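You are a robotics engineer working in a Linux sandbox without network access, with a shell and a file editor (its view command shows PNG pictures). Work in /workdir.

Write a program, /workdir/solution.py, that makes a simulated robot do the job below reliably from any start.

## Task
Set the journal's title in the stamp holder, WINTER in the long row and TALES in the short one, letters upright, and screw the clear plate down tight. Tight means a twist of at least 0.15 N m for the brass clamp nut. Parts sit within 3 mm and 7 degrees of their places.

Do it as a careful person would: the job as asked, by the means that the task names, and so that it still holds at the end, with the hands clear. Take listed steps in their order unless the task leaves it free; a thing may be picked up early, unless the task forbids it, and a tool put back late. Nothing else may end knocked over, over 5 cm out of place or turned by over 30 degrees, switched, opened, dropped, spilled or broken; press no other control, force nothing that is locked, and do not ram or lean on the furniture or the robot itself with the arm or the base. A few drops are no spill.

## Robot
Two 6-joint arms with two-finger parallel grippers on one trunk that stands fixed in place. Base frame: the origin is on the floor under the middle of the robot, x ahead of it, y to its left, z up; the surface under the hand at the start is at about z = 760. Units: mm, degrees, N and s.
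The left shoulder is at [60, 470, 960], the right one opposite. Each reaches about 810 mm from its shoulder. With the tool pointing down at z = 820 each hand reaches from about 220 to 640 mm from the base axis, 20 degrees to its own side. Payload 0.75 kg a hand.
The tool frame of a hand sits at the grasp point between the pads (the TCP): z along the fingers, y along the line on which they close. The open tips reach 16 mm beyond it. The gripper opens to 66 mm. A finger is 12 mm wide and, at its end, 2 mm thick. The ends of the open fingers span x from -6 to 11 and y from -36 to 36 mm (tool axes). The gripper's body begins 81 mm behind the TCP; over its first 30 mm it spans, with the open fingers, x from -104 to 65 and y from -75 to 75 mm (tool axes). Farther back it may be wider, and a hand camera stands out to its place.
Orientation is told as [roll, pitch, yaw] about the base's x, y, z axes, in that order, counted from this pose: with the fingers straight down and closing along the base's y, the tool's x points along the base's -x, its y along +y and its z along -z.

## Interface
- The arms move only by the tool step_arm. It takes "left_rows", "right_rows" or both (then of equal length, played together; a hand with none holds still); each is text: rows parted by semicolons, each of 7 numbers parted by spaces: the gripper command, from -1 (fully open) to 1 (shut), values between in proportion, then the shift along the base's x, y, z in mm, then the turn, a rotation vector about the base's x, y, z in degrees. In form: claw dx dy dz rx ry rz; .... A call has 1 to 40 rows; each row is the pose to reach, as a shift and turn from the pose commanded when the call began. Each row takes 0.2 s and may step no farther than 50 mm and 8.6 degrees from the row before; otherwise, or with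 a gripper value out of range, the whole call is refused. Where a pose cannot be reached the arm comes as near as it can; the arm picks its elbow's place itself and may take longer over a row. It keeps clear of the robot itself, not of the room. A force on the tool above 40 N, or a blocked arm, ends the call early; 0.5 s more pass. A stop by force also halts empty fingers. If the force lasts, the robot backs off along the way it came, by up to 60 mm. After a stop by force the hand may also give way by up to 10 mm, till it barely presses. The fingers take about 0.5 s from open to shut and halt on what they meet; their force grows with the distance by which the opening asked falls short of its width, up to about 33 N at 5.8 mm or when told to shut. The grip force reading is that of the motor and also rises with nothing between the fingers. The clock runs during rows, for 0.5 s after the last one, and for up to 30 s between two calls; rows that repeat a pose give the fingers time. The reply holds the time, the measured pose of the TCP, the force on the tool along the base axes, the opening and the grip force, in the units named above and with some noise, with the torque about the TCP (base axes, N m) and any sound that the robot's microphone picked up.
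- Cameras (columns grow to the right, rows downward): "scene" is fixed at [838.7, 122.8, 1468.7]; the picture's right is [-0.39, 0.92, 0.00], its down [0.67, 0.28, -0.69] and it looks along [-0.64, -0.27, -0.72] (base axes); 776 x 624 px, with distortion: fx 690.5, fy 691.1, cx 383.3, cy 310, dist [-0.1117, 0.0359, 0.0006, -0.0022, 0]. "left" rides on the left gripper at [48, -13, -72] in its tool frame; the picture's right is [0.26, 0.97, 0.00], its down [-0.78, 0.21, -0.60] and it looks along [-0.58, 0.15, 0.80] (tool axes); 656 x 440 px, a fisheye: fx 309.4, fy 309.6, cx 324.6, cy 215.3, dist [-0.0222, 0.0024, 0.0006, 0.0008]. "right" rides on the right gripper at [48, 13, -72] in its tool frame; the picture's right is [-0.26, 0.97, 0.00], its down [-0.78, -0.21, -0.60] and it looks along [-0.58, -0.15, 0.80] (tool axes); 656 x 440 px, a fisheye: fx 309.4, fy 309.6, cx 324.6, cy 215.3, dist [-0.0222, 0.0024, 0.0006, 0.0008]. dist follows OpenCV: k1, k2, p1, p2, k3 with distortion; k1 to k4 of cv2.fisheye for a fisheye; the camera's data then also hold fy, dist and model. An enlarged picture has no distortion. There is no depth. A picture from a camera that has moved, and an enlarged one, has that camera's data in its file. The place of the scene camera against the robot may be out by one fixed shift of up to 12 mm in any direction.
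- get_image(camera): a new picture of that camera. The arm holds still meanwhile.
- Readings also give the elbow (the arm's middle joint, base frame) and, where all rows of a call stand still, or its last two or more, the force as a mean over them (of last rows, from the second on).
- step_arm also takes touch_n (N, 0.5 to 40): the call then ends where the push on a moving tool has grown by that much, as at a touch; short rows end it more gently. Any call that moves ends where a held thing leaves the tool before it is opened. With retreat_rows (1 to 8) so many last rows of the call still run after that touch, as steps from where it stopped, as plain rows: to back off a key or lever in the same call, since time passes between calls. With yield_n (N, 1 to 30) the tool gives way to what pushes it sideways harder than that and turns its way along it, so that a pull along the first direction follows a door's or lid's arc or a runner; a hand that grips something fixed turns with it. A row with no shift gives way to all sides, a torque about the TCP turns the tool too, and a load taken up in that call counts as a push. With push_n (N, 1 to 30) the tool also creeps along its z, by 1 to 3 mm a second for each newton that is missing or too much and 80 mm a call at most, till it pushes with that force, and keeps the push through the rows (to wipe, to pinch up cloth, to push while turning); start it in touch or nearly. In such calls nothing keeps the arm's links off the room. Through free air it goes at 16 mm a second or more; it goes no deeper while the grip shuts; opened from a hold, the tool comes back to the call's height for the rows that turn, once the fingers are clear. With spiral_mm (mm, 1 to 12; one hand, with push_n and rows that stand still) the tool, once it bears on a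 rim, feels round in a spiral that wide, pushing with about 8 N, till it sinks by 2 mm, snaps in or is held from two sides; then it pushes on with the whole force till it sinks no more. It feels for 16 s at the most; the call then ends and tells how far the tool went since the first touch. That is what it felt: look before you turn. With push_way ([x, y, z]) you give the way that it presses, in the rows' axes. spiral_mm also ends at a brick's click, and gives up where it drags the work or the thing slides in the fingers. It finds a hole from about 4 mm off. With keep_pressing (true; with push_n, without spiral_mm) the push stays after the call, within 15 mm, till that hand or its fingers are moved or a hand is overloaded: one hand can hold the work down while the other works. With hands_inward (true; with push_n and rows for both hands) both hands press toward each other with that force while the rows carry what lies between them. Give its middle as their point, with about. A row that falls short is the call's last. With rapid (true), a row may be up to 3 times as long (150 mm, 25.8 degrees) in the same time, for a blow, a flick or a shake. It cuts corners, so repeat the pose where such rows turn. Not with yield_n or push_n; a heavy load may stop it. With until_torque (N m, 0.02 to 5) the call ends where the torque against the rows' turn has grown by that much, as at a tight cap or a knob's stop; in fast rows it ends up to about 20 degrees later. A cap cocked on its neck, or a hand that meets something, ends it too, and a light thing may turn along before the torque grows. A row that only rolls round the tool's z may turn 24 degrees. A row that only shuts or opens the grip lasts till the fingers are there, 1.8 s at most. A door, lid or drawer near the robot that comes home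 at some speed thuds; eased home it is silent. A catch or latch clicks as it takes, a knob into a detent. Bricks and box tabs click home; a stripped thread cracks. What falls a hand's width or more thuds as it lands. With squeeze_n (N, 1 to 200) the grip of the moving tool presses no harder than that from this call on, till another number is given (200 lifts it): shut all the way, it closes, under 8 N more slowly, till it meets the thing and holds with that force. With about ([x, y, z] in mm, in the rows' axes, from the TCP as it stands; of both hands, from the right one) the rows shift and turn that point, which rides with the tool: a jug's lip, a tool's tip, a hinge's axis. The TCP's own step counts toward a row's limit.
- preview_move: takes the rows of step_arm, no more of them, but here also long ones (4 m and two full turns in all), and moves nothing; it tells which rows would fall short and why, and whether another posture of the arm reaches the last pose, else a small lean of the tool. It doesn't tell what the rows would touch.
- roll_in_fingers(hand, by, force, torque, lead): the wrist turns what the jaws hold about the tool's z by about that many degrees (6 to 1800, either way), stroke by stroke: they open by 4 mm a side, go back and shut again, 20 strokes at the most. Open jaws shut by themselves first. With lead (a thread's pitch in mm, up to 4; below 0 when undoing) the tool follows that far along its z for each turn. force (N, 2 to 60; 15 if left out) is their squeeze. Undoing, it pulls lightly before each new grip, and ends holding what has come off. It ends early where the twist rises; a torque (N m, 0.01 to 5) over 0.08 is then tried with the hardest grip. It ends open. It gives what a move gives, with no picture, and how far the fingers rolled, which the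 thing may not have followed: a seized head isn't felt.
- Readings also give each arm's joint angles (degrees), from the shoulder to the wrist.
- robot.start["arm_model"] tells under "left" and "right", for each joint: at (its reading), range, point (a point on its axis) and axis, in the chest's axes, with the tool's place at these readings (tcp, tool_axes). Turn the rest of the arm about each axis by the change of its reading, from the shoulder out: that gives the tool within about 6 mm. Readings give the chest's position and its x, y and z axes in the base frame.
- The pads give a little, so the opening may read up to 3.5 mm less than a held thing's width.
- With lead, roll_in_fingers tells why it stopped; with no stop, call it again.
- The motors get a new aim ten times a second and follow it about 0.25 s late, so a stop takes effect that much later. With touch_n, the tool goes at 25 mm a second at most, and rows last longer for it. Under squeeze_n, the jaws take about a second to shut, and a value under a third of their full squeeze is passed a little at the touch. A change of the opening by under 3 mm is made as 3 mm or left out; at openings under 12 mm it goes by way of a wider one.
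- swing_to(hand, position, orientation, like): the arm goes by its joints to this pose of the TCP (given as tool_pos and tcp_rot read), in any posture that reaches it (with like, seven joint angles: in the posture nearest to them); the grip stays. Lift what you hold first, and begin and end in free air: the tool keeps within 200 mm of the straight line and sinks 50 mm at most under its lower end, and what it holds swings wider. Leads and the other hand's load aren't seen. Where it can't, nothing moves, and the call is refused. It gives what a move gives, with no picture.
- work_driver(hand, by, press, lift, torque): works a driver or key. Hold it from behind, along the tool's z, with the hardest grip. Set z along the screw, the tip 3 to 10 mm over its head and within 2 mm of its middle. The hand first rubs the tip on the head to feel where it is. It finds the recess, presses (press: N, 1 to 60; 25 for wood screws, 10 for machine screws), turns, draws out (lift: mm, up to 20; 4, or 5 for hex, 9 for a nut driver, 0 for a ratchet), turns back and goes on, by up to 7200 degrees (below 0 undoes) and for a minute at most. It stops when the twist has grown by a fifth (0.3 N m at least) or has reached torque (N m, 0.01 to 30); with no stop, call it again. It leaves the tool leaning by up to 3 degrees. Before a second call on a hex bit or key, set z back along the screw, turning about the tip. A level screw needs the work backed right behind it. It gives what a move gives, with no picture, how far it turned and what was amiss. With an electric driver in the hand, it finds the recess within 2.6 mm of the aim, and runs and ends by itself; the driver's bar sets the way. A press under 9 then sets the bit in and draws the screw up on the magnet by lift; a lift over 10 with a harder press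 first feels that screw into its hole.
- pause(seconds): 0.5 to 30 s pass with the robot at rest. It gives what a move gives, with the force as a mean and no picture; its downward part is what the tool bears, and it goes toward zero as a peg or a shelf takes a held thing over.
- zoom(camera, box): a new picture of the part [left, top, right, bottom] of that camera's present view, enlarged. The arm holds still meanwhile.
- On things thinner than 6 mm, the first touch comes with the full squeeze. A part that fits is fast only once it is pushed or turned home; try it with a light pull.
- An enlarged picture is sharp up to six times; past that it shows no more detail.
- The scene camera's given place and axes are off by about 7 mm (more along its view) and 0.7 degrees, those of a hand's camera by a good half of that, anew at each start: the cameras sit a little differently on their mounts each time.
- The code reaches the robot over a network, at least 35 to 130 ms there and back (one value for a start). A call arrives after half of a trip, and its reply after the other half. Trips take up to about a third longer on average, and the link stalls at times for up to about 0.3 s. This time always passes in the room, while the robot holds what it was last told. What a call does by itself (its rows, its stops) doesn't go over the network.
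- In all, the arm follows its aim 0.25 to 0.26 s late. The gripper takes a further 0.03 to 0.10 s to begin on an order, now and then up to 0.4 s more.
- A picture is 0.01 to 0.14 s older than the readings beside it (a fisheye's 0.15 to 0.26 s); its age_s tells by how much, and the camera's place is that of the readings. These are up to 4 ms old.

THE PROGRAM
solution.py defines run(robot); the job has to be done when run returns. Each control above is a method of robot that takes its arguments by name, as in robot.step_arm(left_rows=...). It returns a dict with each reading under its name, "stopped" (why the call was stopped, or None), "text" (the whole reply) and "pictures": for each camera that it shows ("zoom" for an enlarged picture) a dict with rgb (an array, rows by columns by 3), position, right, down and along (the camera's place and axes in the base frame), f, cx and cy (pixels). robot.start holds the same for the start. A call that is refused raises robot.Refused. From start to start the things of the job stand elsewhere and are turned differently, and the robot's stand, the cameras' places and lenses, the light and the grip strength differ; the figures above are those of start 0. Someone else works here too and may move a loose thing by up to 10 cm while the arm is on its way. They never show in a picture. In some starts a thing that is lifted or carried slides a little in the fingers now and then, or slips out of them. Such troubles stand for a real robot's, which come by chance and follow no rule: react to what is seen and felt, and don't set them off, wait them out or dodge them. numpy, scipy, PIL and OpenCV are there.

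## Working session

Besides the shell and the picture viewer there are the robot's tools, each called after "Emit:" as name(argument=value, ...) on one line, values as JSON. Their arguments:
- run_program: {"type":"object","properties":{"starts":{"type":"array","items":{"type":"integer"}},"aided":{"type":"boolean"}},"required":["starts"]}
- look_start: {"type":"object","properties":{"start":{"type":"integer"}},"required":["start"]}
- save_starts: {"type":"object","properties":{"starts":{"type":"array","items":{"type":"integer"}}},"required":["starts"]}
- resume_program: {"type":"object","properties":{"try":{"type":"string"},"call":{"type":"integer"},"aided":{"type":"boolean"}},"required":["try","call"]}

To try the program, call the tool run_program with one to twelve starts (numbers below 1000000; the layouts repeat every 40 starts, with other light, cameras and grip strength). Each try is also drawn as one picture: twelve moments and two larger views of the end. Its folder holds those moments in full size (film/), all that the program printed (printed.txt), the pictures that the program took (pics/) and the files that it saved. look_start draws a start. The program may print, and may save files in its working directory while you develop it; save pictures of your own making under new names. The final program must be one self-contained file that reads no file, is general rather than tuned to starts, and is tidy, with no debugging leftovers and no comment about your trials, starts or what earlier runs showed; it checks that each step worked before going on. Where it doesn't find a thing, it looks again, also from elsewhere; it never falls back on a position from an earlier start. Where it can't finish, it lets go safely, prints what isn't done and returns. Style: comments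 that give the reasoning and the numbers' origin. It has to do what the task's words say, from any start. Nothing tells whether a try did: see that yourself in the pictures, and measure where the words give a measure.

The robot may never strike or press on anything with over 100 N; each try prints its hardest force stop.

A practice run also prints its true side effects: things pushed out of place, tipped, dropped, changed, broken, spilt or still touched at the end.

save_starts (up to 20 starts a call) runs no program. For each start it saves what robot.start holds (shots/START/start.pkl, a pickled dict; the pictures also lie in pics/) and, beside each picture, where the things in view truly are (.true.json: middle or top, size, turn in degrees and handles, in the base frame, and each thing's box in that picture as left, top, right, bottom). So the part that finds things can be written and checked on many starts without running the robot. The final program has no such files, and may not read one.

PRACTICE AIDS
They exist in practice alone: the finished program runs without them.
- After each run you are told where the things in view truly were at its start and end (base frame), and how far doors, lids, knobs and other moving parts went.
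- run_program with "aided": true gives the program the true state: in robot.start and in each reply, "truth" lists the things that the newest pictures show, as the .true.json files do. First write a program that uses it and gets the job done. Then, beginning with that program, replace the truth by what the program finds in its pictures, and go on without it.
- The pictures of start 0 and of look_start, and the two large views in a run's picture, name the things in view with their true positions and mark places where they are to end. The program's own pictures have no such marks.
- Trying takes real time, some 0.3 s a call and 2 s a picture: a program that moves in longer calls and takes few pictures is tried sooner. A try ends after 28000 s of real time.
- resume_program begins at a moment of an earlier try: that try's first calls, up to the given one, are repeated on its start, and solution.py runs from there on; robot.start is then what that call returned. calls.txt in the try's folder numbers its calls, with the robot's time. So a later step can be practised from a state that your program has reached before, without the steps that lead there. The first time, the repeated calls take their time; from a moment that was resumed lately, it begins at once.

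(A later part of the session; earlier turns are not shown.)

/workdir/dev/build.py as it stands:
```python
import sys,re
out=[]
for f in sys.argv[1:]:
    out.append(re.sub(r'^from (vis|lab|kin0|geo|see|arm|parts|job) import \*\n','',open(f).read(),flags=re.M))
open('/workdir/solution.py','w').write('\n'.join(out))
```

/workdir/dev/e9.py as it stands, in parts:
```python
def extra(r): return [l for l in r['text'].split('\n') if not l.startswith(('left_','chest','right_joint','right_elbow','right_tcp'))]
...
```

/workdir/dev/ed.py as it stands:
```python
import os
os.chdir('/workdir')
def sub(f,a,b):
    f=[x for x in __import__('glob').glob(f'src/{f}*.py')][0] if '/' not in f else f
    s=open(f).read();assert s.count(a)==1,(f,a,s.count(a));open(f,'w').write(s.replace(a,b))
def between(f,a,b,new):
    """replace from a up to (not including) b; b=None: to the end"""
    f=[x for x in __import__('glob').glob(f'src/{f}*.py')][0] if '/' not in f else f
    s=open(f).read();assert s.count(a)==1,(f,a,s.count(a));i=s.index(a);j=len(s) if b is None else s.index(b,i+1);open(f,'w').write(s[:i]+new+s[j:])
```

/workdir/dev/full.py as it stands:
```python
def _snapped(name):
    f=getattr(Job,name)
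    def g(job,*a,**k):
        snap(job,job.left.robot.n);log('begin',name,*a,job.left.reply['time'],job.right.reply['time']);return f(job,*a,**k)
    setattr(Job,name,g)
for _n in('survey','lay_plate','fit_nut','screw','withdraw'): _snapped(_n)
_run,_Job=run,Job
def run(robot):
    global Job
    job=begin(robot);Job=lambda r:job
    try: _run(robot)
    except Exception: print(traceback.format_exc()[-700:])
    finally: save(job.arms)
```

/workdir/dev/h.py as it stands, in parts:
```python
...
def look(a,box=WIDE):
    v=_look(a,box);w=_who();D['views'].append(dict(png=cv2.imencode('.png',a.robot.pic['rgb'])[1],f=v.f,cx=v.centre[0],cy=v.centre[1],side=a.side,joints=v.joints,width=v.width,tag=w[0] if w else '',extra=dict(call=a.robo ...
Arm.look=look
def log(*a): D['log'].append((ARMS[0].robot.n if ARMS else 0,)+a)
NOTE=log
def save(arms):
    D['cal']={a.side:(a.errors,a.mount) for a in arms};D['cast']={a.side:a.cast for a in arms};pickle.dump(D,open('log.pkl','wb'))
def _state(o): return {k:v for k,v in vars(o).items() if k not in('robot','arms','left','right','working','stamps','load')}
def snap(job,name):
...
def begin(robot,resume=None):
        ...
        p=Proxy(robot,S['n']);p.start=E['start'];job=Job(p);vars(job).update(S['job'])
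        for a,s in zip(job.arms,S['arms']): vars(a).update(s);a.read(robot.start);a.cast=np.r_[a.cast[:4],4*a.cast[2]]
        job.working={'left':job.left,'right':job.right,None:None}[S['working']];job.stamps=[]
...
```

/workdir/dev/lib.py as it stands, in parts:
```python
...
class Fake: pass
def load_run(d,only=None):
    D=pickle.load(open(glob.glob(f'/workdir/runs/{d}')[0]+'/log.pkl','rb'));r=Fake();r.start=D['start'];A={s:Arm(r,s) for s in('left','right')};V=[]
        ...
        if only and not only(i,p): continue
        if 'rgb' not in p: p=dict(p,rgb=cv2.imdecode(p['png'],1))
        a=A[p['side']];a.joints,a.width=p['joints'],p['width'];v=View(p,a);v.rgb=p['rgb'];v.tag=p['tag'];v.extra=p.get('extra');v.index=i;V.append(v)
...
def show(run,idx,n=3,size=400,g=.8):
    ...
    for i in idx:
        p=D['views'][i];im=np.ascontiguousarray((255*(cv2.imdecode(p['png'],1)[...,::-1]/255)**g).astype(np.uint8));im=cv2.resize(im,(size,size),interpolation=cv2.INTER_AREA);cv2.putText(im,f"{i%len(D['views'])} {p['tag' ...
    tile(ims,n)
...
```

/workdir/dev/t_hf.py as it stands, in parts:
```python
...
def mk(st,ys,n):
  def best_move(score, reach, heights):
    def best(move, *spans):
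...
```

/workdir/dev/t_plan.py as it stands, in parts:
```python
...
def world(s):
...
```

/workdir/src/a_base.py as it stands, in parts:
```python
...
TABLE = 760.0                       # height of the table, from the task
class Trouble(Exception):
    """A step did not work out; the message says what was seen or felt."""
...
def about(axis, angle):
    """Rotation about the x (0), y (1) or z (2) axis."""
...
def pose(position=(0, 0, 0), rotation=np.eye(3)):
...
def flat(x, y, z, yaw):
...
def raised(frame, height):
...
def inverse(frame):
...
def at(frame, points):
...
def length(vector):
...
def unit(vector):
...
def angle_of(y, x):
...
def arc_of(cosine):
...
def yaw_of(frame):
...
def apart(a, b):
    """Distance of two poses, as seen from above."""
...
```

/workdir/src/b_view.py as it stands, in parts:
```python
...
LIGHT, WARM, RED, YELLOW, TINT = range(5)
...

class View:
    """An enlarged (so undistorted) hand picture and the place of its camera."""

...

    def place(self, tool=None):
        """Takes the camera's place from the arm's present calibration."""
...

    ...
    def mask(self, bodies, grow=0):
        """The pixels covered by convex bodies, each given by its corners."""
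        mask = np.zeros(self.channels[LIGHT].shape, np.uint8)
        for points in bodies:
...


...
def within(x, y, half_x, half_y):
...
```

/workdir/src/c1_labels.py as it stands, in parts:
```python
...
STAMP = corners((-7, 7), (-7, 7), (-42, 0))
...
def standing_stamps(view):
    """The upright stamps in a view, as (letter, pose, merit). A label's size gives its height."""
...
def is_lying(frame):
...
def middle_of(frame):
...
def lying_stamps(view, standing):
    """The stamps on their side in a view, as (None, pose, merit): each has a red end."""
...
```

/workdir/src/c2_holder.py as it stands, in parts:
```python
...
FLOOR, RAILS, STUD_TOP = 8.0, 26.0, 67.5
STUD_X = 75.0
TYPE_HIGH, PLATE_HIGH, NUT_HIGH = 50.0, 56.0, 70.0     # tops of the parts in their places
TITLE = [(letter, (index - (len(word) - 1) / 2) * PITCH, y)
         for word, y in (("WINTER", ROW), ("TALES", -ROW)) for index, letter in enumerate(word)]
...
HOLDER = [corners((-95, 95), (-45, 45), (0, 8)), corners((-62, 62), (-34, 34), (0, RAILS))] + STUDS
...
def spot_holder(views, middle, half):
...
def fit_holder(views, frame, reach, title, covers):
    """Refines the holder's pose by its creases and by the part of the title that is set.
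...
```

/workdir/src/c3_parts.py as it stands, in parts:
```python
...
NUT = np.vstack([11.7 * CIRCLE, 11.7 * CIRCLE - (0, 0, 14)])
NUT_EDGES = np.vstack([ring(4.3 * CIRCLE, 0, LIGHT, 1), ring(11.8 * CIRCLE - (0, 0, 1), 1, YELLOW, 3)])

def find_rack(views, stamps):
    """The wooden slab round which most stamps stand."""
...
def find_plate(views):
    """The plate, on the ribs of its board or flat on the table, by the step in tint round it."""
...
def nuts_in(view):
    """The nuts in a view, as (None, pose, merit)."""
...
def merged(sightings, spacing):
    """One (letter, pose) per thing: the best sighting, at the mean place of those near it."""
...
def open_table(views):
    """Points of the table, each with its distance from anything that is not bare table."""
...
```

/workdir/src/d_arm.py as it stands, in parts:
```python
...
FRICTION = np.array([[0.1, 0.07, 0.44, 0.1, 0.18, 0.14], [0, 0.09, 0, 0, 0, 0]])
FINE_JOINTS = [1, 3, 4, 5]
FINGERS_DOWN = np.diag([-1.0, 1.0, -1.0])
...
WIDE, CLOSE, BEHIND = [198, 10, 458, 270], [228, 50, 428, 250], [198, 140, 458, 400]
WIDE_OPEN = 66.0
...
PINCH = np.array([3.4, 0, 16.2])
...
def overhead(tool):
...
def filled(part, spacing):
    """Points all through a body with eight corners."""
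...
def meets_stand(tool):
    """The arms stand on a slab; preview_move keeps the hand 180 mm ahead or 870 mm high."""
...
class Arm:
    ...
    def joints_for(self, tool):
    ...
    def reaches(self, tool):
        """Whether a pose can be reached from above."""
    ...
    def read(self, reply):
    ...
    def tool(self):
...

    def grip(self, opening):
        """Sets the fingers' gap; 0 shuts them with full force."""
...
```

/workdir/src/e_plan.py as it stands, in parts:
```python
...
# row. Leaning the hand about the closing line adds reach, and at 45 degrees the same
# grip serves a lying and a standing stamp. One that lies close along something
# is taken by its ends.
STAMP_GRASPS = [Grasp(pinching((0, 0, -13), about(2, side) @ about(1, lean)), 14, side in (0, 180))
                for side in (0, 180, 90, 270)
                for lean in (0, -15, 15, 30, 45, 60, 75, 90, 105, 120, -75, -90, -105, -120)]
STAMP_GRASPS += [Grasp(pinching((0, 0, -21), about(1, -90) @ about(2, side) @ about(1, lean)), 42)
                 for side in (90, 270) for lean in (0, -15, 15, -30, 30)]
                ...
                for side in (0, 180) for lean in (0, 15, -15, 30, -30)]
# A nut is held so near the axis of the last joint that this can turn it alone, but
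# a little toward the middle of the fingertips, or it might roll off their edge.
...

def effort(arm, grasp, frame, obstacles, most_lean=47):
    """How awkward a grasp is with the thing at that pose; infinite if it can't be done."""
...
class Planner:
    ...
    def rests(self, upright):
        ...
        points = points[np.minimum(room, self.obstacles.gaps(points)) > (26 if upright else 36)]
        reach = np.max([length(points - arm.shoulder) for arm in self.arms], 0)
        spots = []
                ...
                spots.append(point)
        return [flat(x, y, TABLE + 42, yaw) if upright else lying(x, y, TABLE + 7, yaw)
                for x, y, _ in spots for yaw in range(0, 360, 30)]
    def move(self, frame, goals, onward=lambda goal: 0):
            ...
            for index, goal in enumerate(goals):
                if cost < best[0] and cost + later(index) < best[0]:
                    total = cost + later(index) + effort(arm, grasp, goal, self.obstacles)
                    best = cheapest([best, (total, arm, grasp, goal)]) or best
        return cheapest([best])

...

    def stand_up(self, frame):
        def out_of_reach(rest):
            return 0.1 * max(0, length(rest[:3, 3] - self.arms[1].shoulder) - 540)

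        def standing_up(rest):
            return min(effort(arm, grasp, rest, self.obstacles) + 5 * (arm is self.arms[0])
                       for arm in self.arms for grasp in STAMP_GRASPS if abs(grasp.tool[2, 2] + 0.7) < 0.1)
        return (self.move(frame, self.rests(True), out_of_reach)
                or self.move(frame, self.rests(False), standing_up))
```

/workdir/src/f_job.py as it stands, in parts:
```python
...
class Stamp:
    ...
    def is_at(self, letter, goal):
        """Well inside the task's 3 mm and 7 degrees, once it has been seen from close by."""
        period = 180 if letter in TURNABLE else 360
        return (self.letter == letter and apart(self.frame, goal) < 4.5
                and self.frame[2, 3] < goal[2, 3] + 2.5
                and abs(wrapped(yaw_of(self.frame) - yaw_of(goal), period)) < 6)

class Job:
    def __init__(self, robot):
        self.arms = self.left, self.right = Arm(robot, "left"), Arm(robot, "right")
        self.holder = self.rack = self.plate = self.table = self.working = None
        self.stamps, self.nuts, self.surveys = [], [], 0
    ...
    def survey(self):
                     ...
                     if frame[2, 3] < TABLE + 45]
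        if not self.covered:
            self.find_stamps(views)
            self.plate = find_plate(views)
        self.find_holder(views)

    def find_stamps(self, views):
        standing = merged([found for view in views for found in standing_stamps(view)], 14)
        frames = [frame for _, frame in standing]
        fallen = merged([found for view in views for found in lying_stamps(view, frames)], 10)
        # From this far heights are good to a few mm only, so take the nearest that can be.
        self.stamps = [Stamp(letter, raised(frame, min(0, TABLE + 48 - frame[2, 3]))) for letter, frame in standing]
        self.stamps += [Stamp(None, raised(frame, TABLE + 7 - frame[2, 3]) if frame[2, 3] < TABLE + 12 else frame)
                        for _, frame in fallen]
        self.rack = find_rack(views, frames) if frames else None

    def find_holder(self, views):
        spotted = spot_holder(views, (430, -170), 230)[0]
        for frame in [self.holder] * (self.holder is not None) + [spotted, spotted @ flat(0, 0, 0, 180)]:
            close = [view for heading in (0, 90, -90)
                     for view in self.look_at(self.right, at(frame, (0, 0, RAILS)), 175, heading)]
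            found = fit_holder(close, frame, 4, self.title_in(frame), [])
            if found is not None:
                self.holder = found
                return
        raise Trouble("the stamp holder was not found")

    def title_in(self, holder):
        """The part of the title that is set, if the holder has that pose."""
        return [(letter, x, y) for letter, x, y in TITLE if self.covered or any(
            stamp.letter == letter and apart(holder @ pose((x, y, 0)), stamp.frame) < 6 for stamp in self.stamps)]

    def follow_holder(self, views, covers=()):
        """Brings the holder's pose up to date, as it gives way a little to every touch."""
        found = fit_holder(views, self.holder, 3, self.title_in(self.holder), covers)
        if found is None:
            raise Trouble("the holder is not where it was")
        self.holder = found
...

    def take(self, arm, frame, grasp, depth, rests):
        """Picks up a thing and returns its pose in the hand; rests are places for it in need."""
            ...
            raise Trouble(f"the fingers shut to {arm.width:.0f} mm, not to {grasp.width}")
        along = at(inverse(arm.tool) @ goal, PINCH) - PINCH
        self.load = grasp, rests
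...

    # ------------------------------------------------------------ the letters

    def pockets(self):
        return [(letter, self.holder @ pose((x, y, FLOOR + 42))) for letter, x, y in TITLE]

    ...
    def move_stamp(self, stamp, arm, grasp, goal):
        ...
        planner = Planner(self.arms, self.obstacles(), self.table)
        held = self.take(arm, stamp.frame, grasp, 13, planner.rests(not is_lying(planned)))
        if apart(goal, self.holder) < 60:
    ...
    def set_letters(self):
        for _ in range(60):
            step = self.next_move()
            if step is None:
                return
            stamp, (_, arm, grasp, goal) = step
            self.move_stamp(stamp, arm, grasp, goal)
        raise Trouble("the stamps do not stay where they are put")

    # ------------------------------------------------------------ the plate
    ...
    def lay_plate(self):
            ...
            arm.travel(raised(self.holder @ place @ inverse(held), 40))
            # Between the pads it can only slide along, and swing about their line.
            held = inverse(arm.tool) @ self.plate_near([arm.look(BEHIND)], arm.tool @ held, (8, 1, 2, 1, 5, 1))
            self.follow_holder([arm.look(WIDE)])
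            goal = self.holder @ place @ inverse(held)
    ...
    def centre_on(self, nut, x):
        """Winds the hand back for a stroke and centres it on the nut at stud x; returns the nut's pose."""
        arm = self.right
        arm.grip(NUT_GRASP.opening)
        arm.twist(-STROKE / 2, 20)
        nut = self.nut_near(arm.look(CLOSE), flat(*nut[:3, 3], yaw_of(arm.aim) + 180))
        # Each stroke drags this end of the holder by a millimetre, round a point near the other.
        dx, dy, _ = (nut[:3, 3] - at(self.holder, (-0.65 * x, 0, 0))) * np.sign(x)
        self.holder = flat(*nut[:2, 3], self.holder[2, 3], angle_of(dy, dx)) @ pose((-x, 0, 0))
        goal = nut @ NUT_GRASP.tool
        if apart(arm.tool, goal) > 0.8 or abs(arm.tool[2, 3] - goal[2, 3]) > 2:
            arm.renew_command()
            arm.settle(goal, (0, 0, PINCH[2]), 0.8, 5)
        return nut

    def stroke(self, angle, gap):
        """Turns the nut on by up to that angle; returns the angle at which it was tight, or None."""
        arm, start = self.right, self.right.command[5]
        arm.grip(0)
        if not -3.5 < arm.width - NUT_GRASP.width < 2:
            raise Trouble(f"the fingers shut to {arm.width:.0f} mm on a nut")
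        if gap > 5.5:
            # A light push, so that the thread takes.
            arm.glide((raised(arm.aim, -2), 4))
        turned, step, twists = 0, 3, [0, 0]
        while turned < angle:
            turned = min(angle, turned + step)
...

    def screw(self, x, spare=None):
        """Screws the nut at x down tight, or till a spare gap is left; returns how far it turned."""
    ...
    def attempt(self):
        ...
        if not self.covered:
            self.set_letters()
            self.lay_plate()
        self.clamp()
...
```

View /workdir/dev/p.png

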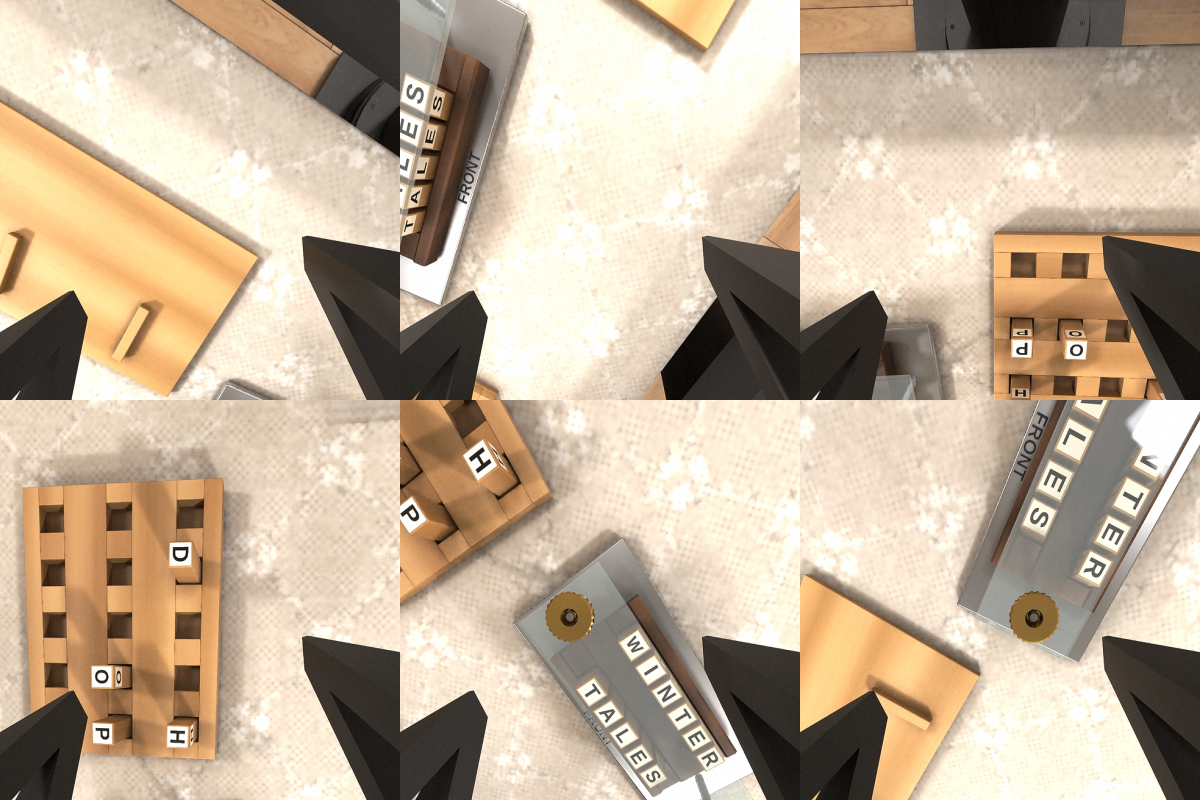

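```bash
cd /workdir/dev; ls ../runs/025_start5/pics | grep png | grep '^6' | tr '\n' ' '; python3 - <<'E'
import cv2,glob,numpy as np
ims=[cv2.resize(cv2.imread([f for k in(n-1,n+1,n) for f in glob.glob(f'/workdir/runs/025_start5/pics/{k}_zoom.png')][0]),(400,400),interpolation=cv2.INTER_AREA) for n in(624,628,632,636,639,651)]
cv2.imwrite('p.png',np.vstack([np.hstack(ims[:3]),np.hstack(ims[3:])]))
E
```

```text
608_zoom.png 614_zoom.png 627_zoom.png 639_zoom.png 645_zoom.png 656_zoom.png 671_zoom.png 676_zoom.png 681_zoom.png 685_zoom.png 689_zoom.png 692_zoom.png Traceback (most recent call last):
  File "<stdin>", line 2, in <module>
IndexError: list index out of range
```

```bash
cd /workdir/dev; python3 - <<'E'
import cv2,glob,numpy as np,os
F=sorted(glob.glob('/workdir/runs/025_start5/pics/*zoom.png'),key=lambda f:int(os.path.basename(f).split('_')[0]));print(len(F))
ims=[cv2.resize(cv2.imread(f),(400,400),interpolation=cv2.INTER_AREA) for f in F[74:80]]
cv2.imwrite('p.png',np.vstack([np.hstack(ims[:3]),np.hstack(ims[3:])]))
E
```

```text
217
```

View /workdir/dev/p.png

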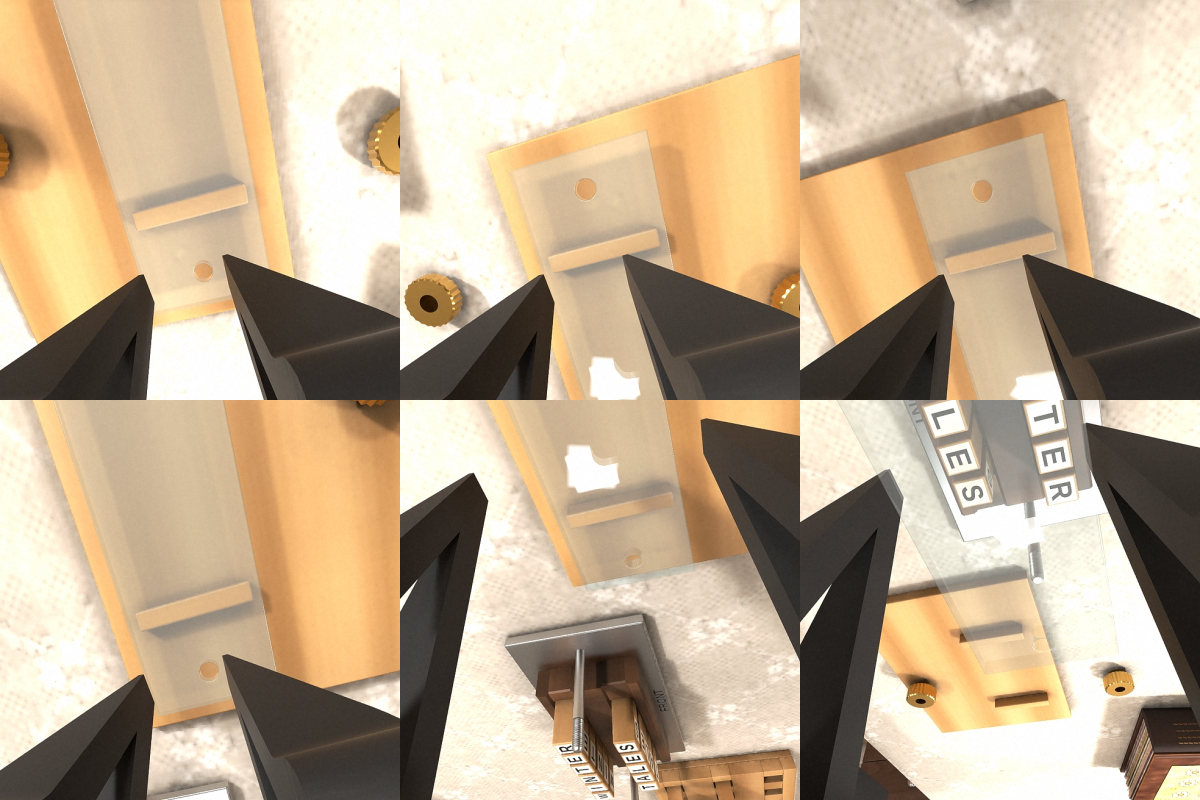

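```bash
cd /workdir/dev
cat > t.py <<'E'
from ed import *
# ---- lean views
between('b_view','class View:','    def place(self, tool=None):','''@functools.lru_cache(maxsize=4)
def channels_of(view):
    # The offset of 12 grey levels keeps grain in dark parts out of the ratios.
    r, g, b = cv2.split(cv2.GaussianBlur(view.rgb.astype(np.float32), (0, 0), 0.8) + 12)
    warm, red = np.log(r / b), np.log(r / g)
    # Wood is 2.2 times as WARM as it is RED, so it drops out of YELLOW.
    return (r + g + b) / 3, warm, red, warm - 2.2 * red, 4 * cv2.GaussianBlur(red, (0, 0), 2)


class View:
    """An enlarged (so undistorted) hand picture and the place of its camera."""

    channels = property(channels_of)

    def __init__(self, picture, arm):
        self.rgb, self.f = picture["rgb"], picture["f"]
        self.centre = np.array([picture["cx"], picture["cy"]])
        self.arm, self.joints, self.width = arm, arm.joints, arm.width
        self.place()

''')
sub('b_view','mask = np.zeros(self.channels[LIGHT].shape, np.uint8)','mask = np.zeros(self.rgb.shape[:2], np.uint8)')
# ---- holder by title
sub('c2_holder','''def best_move(score''','''def holder_under(stamps):
    """The holder's pose if three or more of the stamps stand as in the title, else None."""
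    best = []
    for stamp, (letter, x, y), yaw in itertools.product(stamps, TITLE, (0, 180)):
        if stamp.letter == letter:
            frame = stamp.frame @ flat(0, 0, 0, yaw) @ pose((-x, -y, -TYPE_HIGH))
            best = max(best, [((x, y, TYPE_HIGH), other.frame[:3, 3]) for letter, x, y in TITLE for other in stamps
                              if other.letter == letter and apart(frame @ pose((x, y, 0)), other.frame) < 7], key=len)
    if len(best) < 3:
        return None
    places, seen = np.array(best).swapaxes(0, 1)
    (x, y, _), (u, v, _) = (places - places.mean(0)).T, (seen - seen.mean(0)).T
    return flat(*seen.mean(0)[:2], TABLE + TYPE_HIGH, angle_of(x @ v - y @ u, x @ u + y @ v)) @ pose(-places.mean(0))


def best_move(score''')
# ---- circle
sub('d_arm','''    def grip(self, opening):''','''    def roll(self, angle):
        """Turns the hand about its pinch, and forward by the thread's lead, as a nut goes."""
        pinch = self.aim @ pose(PINCH)
        self.glide(*[(pinch @ flat(0, 0, LEAD * part / 360, part) @ pose(-PINCH), 4)
                     for part in np.linspace(0, angle, int(angle / 16) + 2)[1:]])

    def grip(self, opening):''')
between('e_plan','# A nut is held so near','def effort','''NUT_DEPTH, STUD_DEPTH = 8.0, 12.0
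NUT_GRASP = Grasp(pinching((0, 0, -NUT_DEPTH), np.eye(3)), 23.5)
STUD_GRASPS = [Grasp(pinching((0, 0, -STUD_DEPTH), about(2, side) @ about(1, lean)), 6)
               for side in range(0, 360, 30) for lean in (15, -15, 30, -30)]
STROKE = 320.0                      # the last joint's sweep
# N m over the twist of a free nut: the task asks for 0.15, and the fingers slip at 0.33.
TIGHT = 0.22


''')
sub('c3_parts','''NUT_EDGES = ''','''LEAD = 1.0                          # the thread's pitch
NUT_EDGES = ''')
between('e_plan','''        reach = np.max([length(points''','''        return [flat(x, y, TABLE + 42''','''        # Nearer than 266 mm the robot's stand is in the way of a turned hand.
        awkward = (np.max([length(points - arm.shoulder) for arm in self.arms], 0)
                   + 3 * np.maximum(0, 266 - points[:, 0]))
        spots = []
        for point in points[np.argsort(awkward)]:
            if len(spots) < 18 and all(length(point - spot) > 30 for spot in spots):
                spots.append(point)
''')
between('e_plan','''    def stand_up(self, frame):''',None,'''    def stand_up(self, frame):
        def taking(rest):
            # Its letter is yet to be read, so either pair of sides may be the one to hold.
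            return sum(min(30, *(effort(self.arms[1], grasp, rest, self.obstacles, 32)
                                 for grasp in STAMP_GRASPS if grasp.across_row == across))
                       for across in (True, False)) / 2

        def standing_up(rest):
            return min(effort(arm, grasp, rest, self.obstacles) + 5 * (arm is self.arms[0])
                       for arm in self.arms for grasp in STAMP_GRASPS if abs(grasp.tool[2, 2] + 0.7) < 0.1)

        return self.move(frame, self.rests(True), taking) or self.move(frame, self.rests(False), standing_up)
''')
# ---- survey
between('f_job','''        if not self.covered:
            self.find_stamps(views)''','''    def title_in(self''','''        self.find_stamps(views)
        if not self.covered:
            self.plate = find_plate(views)
        spotted = spot_holder(views, (430, -170), 230)[0]
        self.find_holder(holder_under(self.stamps), self.holder, spotted, spotted @ flat(0, 0, 0, 180))

    def find_stamps(self, views):
        self.stamps = stamps_in(views)
        frames = [stamp.frame for stamp in self.stamps]
        for _, frame in merged([found for view in views for found in lying_stamps(view, frames)], 10):
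            self.stamps.append(Stamp(None, frame))
        # From this far heights are good to a few mm only, so take the nearest that can be.
        for stamp in self.stamps:
            height = stamp.frame[2, 3] - TABLE
            if stamp.letter or height < 12:
                stamp.frame = raised(stamp.frame, min(0, 48 - height) if stamp.letter else 7 - height)
        if self.rack is None and frames:
            self.rack = find_rack(views, frames)

    def find_holder(self, *guesses):
        """Measures the holder from close by, and reads what is set in it."""
        for frame in (guess for guess in guesses if guess is not None):
            self.right.opening = WIDE_OPEN
            views = [view for heading in (0, 90, -90)
                     for view in self.look_at(self.right, at(frame, (0, 0, RAILS + 12)), 165, heading)]
            self.stamps = ([stamp for stamp in self.stamps if not stamp.stands_in(frame)]
                           + [stamp for stamp in stamps_in(views) if stamp.stands_in(frame)])
            found = fit_holder(views, frame, 4, self.title_in(frame), [])
            if found is not None:
                self.holder = found
                NOTE("title", np.array([at(inverse(found), s.frame[:3, 3])[2] for s in self.stamps if s.stands_in(frame)]))
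                return
        raise Trouble("the stamp holder was not found")

''')
sub('f_job','''

class Job:''','''
    def stands_in(self, holder):
        return self.letter is not None and within(*at(inverse(holder), self.frame[:3, 3])[:2], 62, 34)


def stamps_in(views):
    return [Stamp(*thing) for thing in merged([found for view in views for found in standing_stamps(view)], 14)]


class Job:''')
sub('f_job','self.holder = self.rack = self.plate = self.table = self.working = None','self.holder = self.home = self.rack = self.plate = self.table = self.working = None')
sub('f_job','pose((x, y, FLOOR + 42))','pose((x, y, TYPE_HIGH))')
sub('f_job','planner.rests(not is_lying(planned)))','planner.rests(not is_lying(planned)) + [stamp.frame])')
between('f_job','''        for _ in range(60):''','''            stamp, (_, arm, grasp, goal) = step''','''        for _ in range(60):
            step = self.next_move()
            if step is None:
                self.find_holder(self.holder)
                step = self.next_move()
            if step is None:
                return
''')
# ---- draw the holder
sub('f_job','''    # ------------------------------------------------------------ the letters
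''','''    def draw_holder(self):
        """Draws the holder nearer by a stud if an upright hand can't work that stud's nut.

        The holder follows by about half the stud's way and turns by 0.4 degrees a mm,
        so 50 mm keep it well inside the task's 5 cm and 30 degrees.
        """
        arm = self.right
        stud = max((self.holder @ pose((x, 0, STUD_TOP)) for x in (-STUD_X, STUD_X)),
                   key=lambda stud: length(stud[:3, 3] - arm.shoulder))
        inward = (arm.shoulder - stud[:3, 3]) * (1, 1, 0)
        if self.home is not None or length(inward) < UPRIGHT_REACH + 5:
            return
        across = self.holder[:3, 1] * (self.holder[:3, 1] @ inward)
        way = pose(min(length(inward) - UPRIGHT_REACH, 50) * unit(inward + 0.5 * across))
        obstacles = self.obstacles(self.holder)
        swept = np.vstack([at(way @ self.holder, filled(HOLDER[0], 8))])
        if any(Obstacles([at(stamp.frame, STAMP)]).gaps(swept).min() < 5
               for stamp in self.stamps if not stamp.stands_in(self.holder)):
            return
        choice = cheapest((effort(arm, grasp, stud, obstacles) + effort(arm, grasp, way @ stud, obstacles), grasp)
                          for grasp in STUD_GRASPS)
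        if choice is None:
            raise Trouble("the holder is out of reach")
        grasp = choice[1]
        self.use(arm).travel(raised(stud @ grasp.tool, 40))
        self.grip_on(arm, stud, grasp, STUD_DEPTH)
        self.home, self.holder = self.holder, None
        arm.glide((way @ arm.aim, 2))
        self.let_go(arm, grasp.opening + 8)
        self.survey()
        NOTE("drawn", way, inverse(self.home) @ self.holder)

    # ------------------------------------------------------------ the letters
''')
sub('f_job','swept = np.vstack([at(way @ self.holder, filled(HOLDER[0], 8))])','swept = at(way @ self.holder, filled(HOLDER[0], 8))')
between('f_job','''    def take(self, arm''','''        along = at(inverse''','''    def grip_on(self, arm, frame, grasp, depth):
        arm.grip(grasp.opening)
        self.reach_down(arm, frame @ grasp.tool, depth)
        self.shut(arm, grasp)

    def shut(self, arm, grasp):
        arm.grip(0)
        # The pads give, so the opening reads up to 3.5 mm short.
        if not -3.5 < arm.width - grasp.width < 2:
            raise Trouble(f"the fingers shut to {arm.width:.0f} mm, not to {grasp.width:.0f}")

    def take(self, arm, frame, grasp, depth, rests):
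        """Picks up a thing and returns its pose in the hand; rests are places for it in need."""
        self.grip_on(arm, frame, grasp, depth)
''')
sub('f_job','along = at(inverse(arm.tool) @ goal, PINCH) - PINCH','along = at(inverse(arm.tool) @ frame @ grasp.tool, PINCH) - PINCH')
sub('d_arm','''FINE_JOINTS = ''','''UPRIGHT_REACH = 570.0               # from the shoulder, with the elbow still bent by 48 degrees
FINE_JOINTS = ''')
sub('f_job','''            self.set_letters()
            self.lay_plate()''','''            self.draw_holder()
            self.set_letters()
            # Again, in case a stamp stood in its way.
            self.draw_holder()
            self.lay_plate()''')
# ---- plate in the hand
between('f_job','''            # Between the pads it can only slide along''','''            self.follow_holder([arm.look(WIDE)])''','''            # Between the pads it can only slide along, and swing about their line. Against
            # a glaring table it is not to be seen, and touch has to tell if it has done so.
            view = arm.look(BEHIND)
            with contextlib.suppress(Trouble):
                held = inverse(view.tool) @ self.plate_near([view], view.tool @ held, (8, 1, 2, 1, 5, 1))
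''')
# ---- strokes
sub('f_job','''        arm.grip(NUT_GRASP.opening)
        arm.twist(-STROKE / 2, 20)''','''        arm.grip(NUT_GRASP.opening + 12)
        arm.twist(-STROKE / 2, 20)''')
sub('f_job','''        if apart(arm.tool, goal) > 0.8 or abs(arm.tool[2, 3] - goal[2, 3]) > 2:
            arm.renew_command()
            arm.settle(goal, (0, 0, PINCH[2]), 0.8, 5)
''','''        arm.renew_command()
        arm.settle(goal, PINCH, 0.8, 5)
''')
between('f_job','''        arm, start = self.right, self.right.command[5]''','''    def screw(self''','''        arm = self.right
        self.shut(arm, NUT_GRASP)
        if gap > 5.5:
            # A light push, so that the thread takes.
            arm.glide((raised(arm.aim, -2), 4))
        turned, step, twists = 0, 4, [0] * 7
        while turned < angle:
            step = min(step, angle - turned)
            arm.roll(step)
            turned, reading = turned + step, arm.reply["right_torque"][2]
            twists.append(reading - np.median(self.idle_twists))
            # Single readings scatter by 0.04 N m, so the fewer there are, the more they must show.
            if any(np.mean(twists[-count:]) > TIGHT + more for count, more in ((1, 0.1), (3, 0), (8, -0.03))):
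                NOTE("tight", turned, gap, np.array(twists[-6:]), np.median(self.idle_twists))
                arm.twist(arm.joints[5], 8)
                return turned
            if gap > 3:
                self.idle_twists.append(reading)
            # On the plate the twist grows by 0.004 N m a degree; a nut that is tight
            # already would roll out of the fingers within 25 degrees.
            step = 105 if gap > 3 else np.clip(100 * (TIGHT + 0.06 - twists[-1]), 3, min(2 * step + 2, 25))
        return None

''')
E
python3 t.py
python3 - <<'E'
import re
s=open('/workdir/dev/h.py').read()
s=s.replace("png=cv2.imencode('.png',a.robot.pic['rgb'])[1],","")
s=s.replace("a.cast=np.r_[a.cast[:4],4*a.cast[2]]","a.cast=np.r_[a.cast[:4],4*a.cast[2]]")
s=s.replace("def save(arms):\n","def save(arms):\n    import resource;D['rss']=resource.getrusage(0).ru_maxrss/1e3;D['cpu']=time.process_time()\n")
open('/workdir/dev/h.py','w').write(s)
s=open('/workdir/dev/lib.py').read()
s=s.replace("def load_run(d,only=None):","""import os
def pic(d,D,i):
    p=D['views'][i]
    if 'png' in p: return cv2.imdecode(p['png'],1)
    F=sorted(glob.glob(f'/workdir/runs/{d}/pics/*zoom.png'),key=lambda f:int(os.path.basename(f).split('_')[0]))[-len(D['views']):]
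    return cv2.imread(F[i])[...,::-1].copy()
NOTE=lambda *a:None
def load_run(d,only=None):""")
s=s.replace("rgb=cv2.imdecode(p['png'],1))","rgb=pic(d,D,i))").replace("(cv2.imdecode(p['png'],1)[...,::-1]/255)","(pic(run,D,i)[...,::-1]/255)")
open('/workdir/dev/lib.py','w').write(s)
E
cat > t.py <<'E'
from lib import *
import resource
D,A,V=load_run('025_start43',lambda i,p:557<p['extra']['call']<760)
S=[[v for v in V if v.tag=='scan' and a<v.extra['call']<b] for a,b in((557,640),(672,760))];C=[[v for v in V if v.tag=='find_holder' and a<v.extra['call']<b] for a,b in((557,640),(672,760))]
for s,c in zip(S,C):
    t=time.time();st=stamps_in(s);H=holder_under(st);print(len(s),len(st),H[:3,3],yaw_of(H),time.time()-t)
    cs=stamps_in(c);T=[(l,x,y) for l,x,y in TITLE if any(q.letter==l and apart(H@pose((x,y,0)),q.frame)<6 for q in cs)];F=fit_holder(c,H,4,T,[]);print(F[:3,3],yaw_of(F))
    print([(q.letter,*at(inverse(F),q.frame[:3,3]).round(1).tolist()) for q in cs if q.stands_in(F)])
    t=time.time();open_table(s);find_plate(s);spot_holder(s,(430,-170),230);[nuts_in(v) for v in s];print(time.time()-t)
print(resource.getrusage(0).ru_maxrss/1e3)
E
python3 t.py; timeout 400 python3 t_plan.py 3 0 7 10 13
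```

```text
20 13 [ 438.07 -241.71  760.  ] -91.60993009317787 1.0930449962615967
[ 439.01 -243.84  761.6 ] -90.65993009317786
[('T', -34.2, -18.5, 49.1), ('A', -16.7, -17.9, 49.5), ('L', -0.1, -18.0, 49.3), ('I', -25.3, 17.3, 50.0), ('N', -8.7, 17.9, 49.8), ('T', 8.5, 18.0, 50.1), ('R', 42.1, 17.3, 53.7), ('S', 34.0, -18.2, 50.1), ('E', 24.6, 18.1, 53.2), ('W', -42.5, 18.1, 53.6)]
3.6701574325561523
20 15 [ 439.6  -242.37  760.  ] -90.63795104930846 1.192674160003662
[ 439.18 -243.97  761.4 ] -90.73795104930845
[('T', -34.8, -18.0, 49.3), ('A', -16.8, -18.0, 49.6), ('L', -0.2, -18.0, 49.5), ('I', -25.4, 17.3, 50.2), ('N', -8.8, 17.9, 50.1), ('T', 8.4, 18.0, 50.3), ('R', 41.9, 17.3, 53.9), ('S', 34.0, -18.2, 50.3), ('E', 24.8, 18.0, 52.3), ('W', -42.6, 18.0, 54.3)]
3.5840930938720703
453.12
3 30 19s I15 N15 T0 E15 R15 A15 L0 S0 T15(276,32) T0 _L0(297,112) _L45(276,64) E0 _15(278,-107) _15(278,-107) _15(278,-107) _15(278,-107) _15(278,-107) _15(278,-107) _15(278,-107) _15(278,-107) _15(278,-107) _15(278,-107) _15(278,-107) _15(278,-107) _15(278,-107) _15(278,-107) _15(278,-107) _15(278,-107) _15(278,-107)
0 18 6s W0 N30 T15 E15 T15 IL0(276,0) I0 RL0(276,0) R0 AL0(276,0) A0 EL15(276,0) E0 SL0(276,0) S0 _L15e(292,-69) _45(308,-32) L0
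7 18 6s W0 N15 T15 E15 L30 IL0(276,0) I0 RL0(276,0) R0 TL0(276,0) T0 AL0(276,0) A0 SL15(276,0) S0 _L0(292,-69) _45(308,-32) E0
10 20 7s W0 T15 L30 IL0(260,0) I0 NL0(260,0) N0 EL0(260,0) E0 TL0(260,0) T0 AL0(260,0) A0 EL15(260,0) E0 SL0(260,0) S0 _L0(294,-59) _45(308,-32) R0
13 12 0s I15 N30 T0 E0 R15 T0 L15 E0 S0 AL15(276,0) A0 no stamp was found, or could be reached, for W
```

```bash
cd /workdir/dev; cat > t.py <<'E'
import sys;sys.argv=sys.argv[:1]
exec(open('t_plan.py').read())
for s in(3,13):
  j=world(s)
  for _ in range(16):
    try: st=j.next_move()
    except Trouble: break
    x,(c,a,g,goal)=st;x.frame=goal
    if not x.letter and not is_lying(goal): x.letter=x.k
  x=[x for x in j.stamps if not x.letter][0];P=Planner(j.arms,j.obstacles(x.frame),j.table);print(s,middle_of(x.frame),x.frame[:3,2],'rack',j.rack[:3,3],yaw_of(j.rack))
  print([tuple(r[:2,3].astype(int).tolist()) for r in P.rests(True)[::12]]);print([tuple(middle_of(r)[:2].astype(int).tolist()) for r in P.rests(False)[::12]])
  for a in j.arms:
    for g in STAMP_GRASPS:
        T=x.frame@g.tool
        if arc_of(-T[2,2])<47: print(a.side[0],'lean%.0f'%arc_of(-T[2,2]),'%.2f'%g.tool[2,2],g.width,a.reaches(T),meets_stand(T),'room%.1f'%P.obstacles.clearance(T,g.opening),end='; ') if a.reaches(T) or abs(g.tool[2,2]+.7)<.1 else 0
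  print()
E
python3 t.py
```

```text
3 [260. -96. 767.] [ 0.87 -0.5   0.  ] rack [370. -15. 776.] -90.0
[(276, 0), (276, -32), (276, 32), (244, 0), (276, -64), (276, 64), (244, 32), (244, -32), (276, -96), (276, 96), (468, 0), (308, 112), (244, -64), (244, 64), (276, 128), (276, -128), (500, 0), (340, 112)]
[(260, 0), (260, 32), (260, -32), (260, -64), (260, 64), (260, 96), (260, -96), (292, 112), (484, 0), (324, 112), (260, 128), (260, -128), (356, 112), (516, 0), (292, 144), (292, -144), (484, 32), (484, -32)]
l lean45 -0.71 14 False False room3.5; r lean15 -0.26 14 True False room5.7; r lean45 -0.71 14 True False room3.5; r lean30 -0.50 14 True False room4.5; r lean15 -0.26 14 True False room5.7; 
13 [ 317. -124.  767.] [0.54 0.84 0.  ] rack [370. -15. 776.] -90.0
[(276, 0), (276, -32), (276, 32), (244, 0), (276, 64), (276, -64), (244, 32), (244, -32), (276, 96), (276, -96), (468, 0), (308, 112), (244, 64), (244, -64), (276, -128), (276, 128), (500, 0), (340, 112)]
[(260, 0), (260, 32), (260, -32), (260, -64), (260, 64), (260, 96), (260, -96), (292, 112), (484, 0), (324, 112), (260, 128), (260, -128), (356, 112), (516, 0), (292, 144), (292, -144), (484, 32), (484, -32)]
l lean45 -0.71 14 True False room-5.3; r lean15 -0.26 14 True False room-1.9; r lean0 -0.00 14 True False room0.0; r lean15 0.26 14 True False room1.3; r lean45 -0.71 14 False False room-5.3; r lean0 -0.00 42 True False room-4.5; r lean15 -0.00 42 True False room-4.4; r lean30 -0.00 42 True False room-4.1; r lean0 -0.00 42 True False room-4.5; r lean15 -0.00 42 True False room-5.8; r lean15 -0.00 42 True False room-4.4; r lean30 0.00 42 True False room-5.5; 
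```

```bash
cd /workdir/dev; cat > t.py <<'E'
import sys;sys.argv=sys.argv[:1]
exec(open('t_plan.py').read())
for s in(3,):
  j=world(s)
  for _ in range(16):
    try: st=j.next_move()
    except Trouble: break
    x,(c,a,g,goal)=st;x.frame=goal
    if not x.letter and not is_lying(goal): x.letter=x.k
  x=[x for x in j.stamps if not x.letter][0];P=Planner(j.arms,j.obstacles(x.frame),j.table);a=j.right
  for g in STAMP_GRASPS:
    if abs(g.tool[2,2]+.7)<.1 and effort(a,g,x.frame,P.obstacles)<99:
      for r in P.rests(True):
        if tuple(r[:2,3]) in((276,-128),(276,-32)):
          T=r@g.tool;print(r[:2,3],round(yaw_of(r)),T[:3,2].round(1),a.joints_for(T).round(),a.joints_for(overhead(T)).round()[2:5],meets_stand(T),round(P.obstacles.clearance(T,23),1))
E
python3 t.py
```

```text
[276. -32.] 0 [ 0.7 -0.  -0.7] [ 82.  39.  97. -59.  55. -57.] [ 96. -53.  61.] True 21.8
[276. -32.] 30 [ 0.6  0.4 -0.7] [ 77.  30. 116. -91.  31. -52.] [115. -69.  34.] True 18.3
[276. -32.] 60 [ 0.4  0.6 -0.7] [  65.   27.  124. -166.   16.  -10.] [123. -91.   4.] True 15.6
[276. -32.] 90 [ 0.   0.7 -0.7] [ 53.  29. 119. 103.  26.  47.] [118.  73.  27.] True 5.5
[276. -32.] 120 [-0.4  0.6 -0.7] [ 46.  36. 103.  65.  49.  57.] [101.  56.  55.] False -4.8
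[276. -32.] 150 [-0.6  0.4 -0.7] [46. 48. 79. 46. 74. 54.] [78. 44. 81.] False -4.5
[276. -32.] 180 [-0.7  0.  -0.7] [ 50.  62.  48.  33. 100.  46.] [ 46.  35. 108.] False -2.9
[276. -32.] -150 [-0.6 -0.4 -0.7] [ 56.  81.  11.  23. 128.  33.] [ 11.  26. 135.] False -4.5
[276. -32.] -120 [-0.4 -0.6 -0.7] [ 63.  81.  11.   3. 133.   4.] [ 11.   3. 141.] False 5.8
[276. -32.] -90 [-0.  -0.7 -0.7] [ 70.  81.  11. -18. 130. -26.] [ 11. -21. 137.] True 12.5
[276. -32.] -60 [ 0.4 -0.6 -0.7] [ 76.  67.  38. -31. 108. -44.] [ 35. -33. 116.] True 15.6
[276. -32.] -30 [ 0.6 -0.4 -0.7] [ 81.  51.  72. -42.  80. -53.] [ 71. -41.  88.] True 18.3
[ 276. -128.] 0 [ 0.7 -0.  -0.7] [ 80.  28. 121. -70.  48. -43.] [120. -59.  54.] True 21.8
[ 276. -128.] 30 [ 0.6  0.4 -0.7] [  73.   21.  137. -114.   32.  -29.] [135. -82.  29.] True 21.8
[ 276. -128.] 60 [ 0.4  0.6 -0.7] [ 56.  19. 142. 174.  27.   3.] [141. 156.   6.] True 21.8
[ 276. -128.] 90 [ 0.   0.7 -0.7] [ 41.  22. 135. 106.  34.  32.] [133.  78.  33.] True 21.5
[ 276. -128.] 120 [-0.4  0.6 -0.7] [ 35.  29. 118.  65.  51.  44.] [117.  56.  58.] False -4.2
[ 276. -128.] 150 [-0.6  0.4 -0.7] [37. 38. 98. 44. 71. 42.] [97. 41. 80.] False -4.2
[ 276. -128.] 180 [-0.7  0.  -0.7] [43. 48. 78. 29. 90. 33.] [77. 29. 99.] False -4.6
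[ 276. -128.] -150 [-0.6 -0.4 -0.7] [ 50.  56.  62.  15. 105.  18.] [ 60.  16. 115.] False -4.9
[ 276. -128.] -120 [-0.4 -0.6 -0.7] [ 58.  59.  56.  -1. 110.  -2.] [ 54.  -1. 120.] False 1.4
[ 276. -128.] -90 [-0.  -0.7 -0.7] [ 67.  55.  64. -17. 103. -21.] [ 63. -18. 113.] True 5.5
[ 276. -128.] -60 [ 0.4 -0.6 -0.7] [ 74.  47.  81. -31.  87. -35.] [ 80. -31.  97.] True 16.6
[ 276. -128.] -30 [ 0.6 -0.4 -0.7] [ 79.  37. 101. -46.  68. -43.] [100. -43.  77.] True 18.3
```

```bash
cd /workdir/dev; cat > t.py <<'E'
from ed import *
sub('f_job','self.frame[2, 3] < goal[2, 3] + 2.5','self.frame[2, 3] < goal[2, 3] + 7')
sub('f_job','''        """Well inside the task's 3 mm and 7 degrees, once it has been seen from close by."""''','''        """In its pocket a stamp has no play to speak of; caught on the rim it is 14 mm too high."""''')
sub('e_plan','len(spots) < 18 and','len(spots) < 50 and')
between('e_plan','''                if cost < best[0] and cost + later(index)''','''        return cheapest([best])''','''                # Of equally good goals the first is taken.
                total = cost + 0.01 * index
                if total < best[0]:
                    total += effort(arm, grasp, goal, self.obstacles)
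                if total < best[0] and total + later(index) < best[0]:
                    best = total + later(index), arm, grasp, goal
''')
between('e_plan','''STAMP_GRASPS = [''','''STAMP_GRASPS += [Grasp(pinching((0, 0, -21), about(1, -90)''','''STAMP_GRASPS = [Grasp(pinching((0, 0, -depth), about(2, side) @ about(1, lean)), 14, side in (0, 180))
                for depth, leans in ((13, (0, -15, 15, 30, 45, 60, 75, 90, 105, 120, -75, -90, -105, -120)),
                                     (29, (75, 90, 105, -75, -90, -105)))
                for side in (0, 180, 90, 270) for lean in leans]
''')
sub('e_plan','''# grip serves a lying and a standing stamp. One that lies close along something
# is taken by its ends.''','''# grip serves a lying and a standing stamp. One that lies close to something
# is taken near its foot, or by its ends.''')
E
python3 t.py; (timeout 550 python3 t_plan.py 3 0 10 13 21 24 28 38 | cut -c 1-250 &  timeout 550 python3 t_plan.py 7 25 26 27 30 35 22 20 9 | cut -c 1-250; wait)
```

```text
7 18 9s W0 N15 T15 E15 L30 IL0(276,0) I0 RL0(276,0) R0 TL0(276,0) T0 AL0(276,0) A0 SL15(276,0) S0 _L0(292,-69) _45(308,-32) E0
25 14 2s W0 N15 T0 E15 R15 T0 A30 L15 S15 EL15(276,0) E0 _L15(308,-117) _45(308,-80) I0
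26 17 7s N15 T15 E15 T15 L30 IL0(276,0) I0 RL15(276,0) R0 AL0(276,0) A0 EL0(276,0) E0 SL0(276,0) S0 _L45(308,-192) W0
27 13 1s W0 N0 T0 E0 R15 A15 L15 E0 S0 T15(308,-128) T0 _L45(436,-64) I0
30 19 9s W0 T15 T15 L30 IL0(276,0) I0 EL0(276,0) E0 RL0(276,0) R0 AL0(276,0) A0 EL0(276,0) E0 SL0(276,0) S0 _L0(294,-43) _45(308,-48) N0
35 14 2s W0 I30 T0 E15 R15 T0 A30 E0 S15 NL30(276,-80) N0 _L0(297,176) _L45(452,-32) L0
22 15 6s W0 I30 T15 T0 L30 S15 EL15(292,0) E0 RL0(292,0) R0 AL0(292,0) A0 EL15(292,0) E0 no stamp was found, or could be reached, for N
20 15 6s W0 I30 N15 T15 E15 T0 L30 RL15(292,0) R0 AL0(292,0) A0 EL15(292,0) E0 SL0(292,0) S0
9 11 0s W0 I15 N0 T0 E0 R15 T0 A15 E0 L15 S0
3 16 5s I15 N15 T0 E15 R15 A15 L0 S0 T15(276,32) T0 _L0(297,112) _L45(276,64) E0 _15(278,-107) _45(308,-144) W0
0 18 8s W0 N30 T15 E15 T15 IL0(276,0) I0 RL0(276,0) R0 AL0(276,0) A0 EL15(276,0) E0 SL0(276,0) S0 _L0e(494,146) _L45(308,-192) L0
10 20 11s W0 T15 L30 IL0(260,0) I0 NL0(260,0) N0 EL0(260,0) E0 TL0(260,0) T0 AL0(260,0) A0 EL15(260,0) E0 SL0(260,0) S0 _L0(308,-69) _45(308,-32) R0
13 14 2s I15 N30 T0 E0 R15 T0 L15 E0 S0 AL15(276,0) A0 _0(292,-165) _45(308,-144) W0
21 15 4s I15 N0 T15 E15 R15 A15 L15 E15 S0 _L0(354,134) _45(308,-144) T0 _0(292,-165) _45(308,-144) W0
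24 18 12s N15 T15 E15 T15 L30 IL0(276,0) I0 RL0(276,0) R0 AL0(276,0) A0 EL0(276,0) E0 SL0(276,0) S0 _0(292,-69) _45(308,-32) W0
28 19 12s W30 T30 T30 IL0(340,0) I30 NL15(340,0) N15 EL0(340,0) E15 RL0(340,0) R0 AL0(340,0) A15 LL0(340,0) L0 EL30(340,0) E0 SL0(340,0) S0
38 19 9s W0 N15 T0 S15 IL15(292,0) I0 EL15(292,0) E0 RL0(292,0) R0 TL15(292,0) T0 AL0(292,0) A0 EL30(292,0) E0 _L0(292,-21) _45(292,0) L0
```

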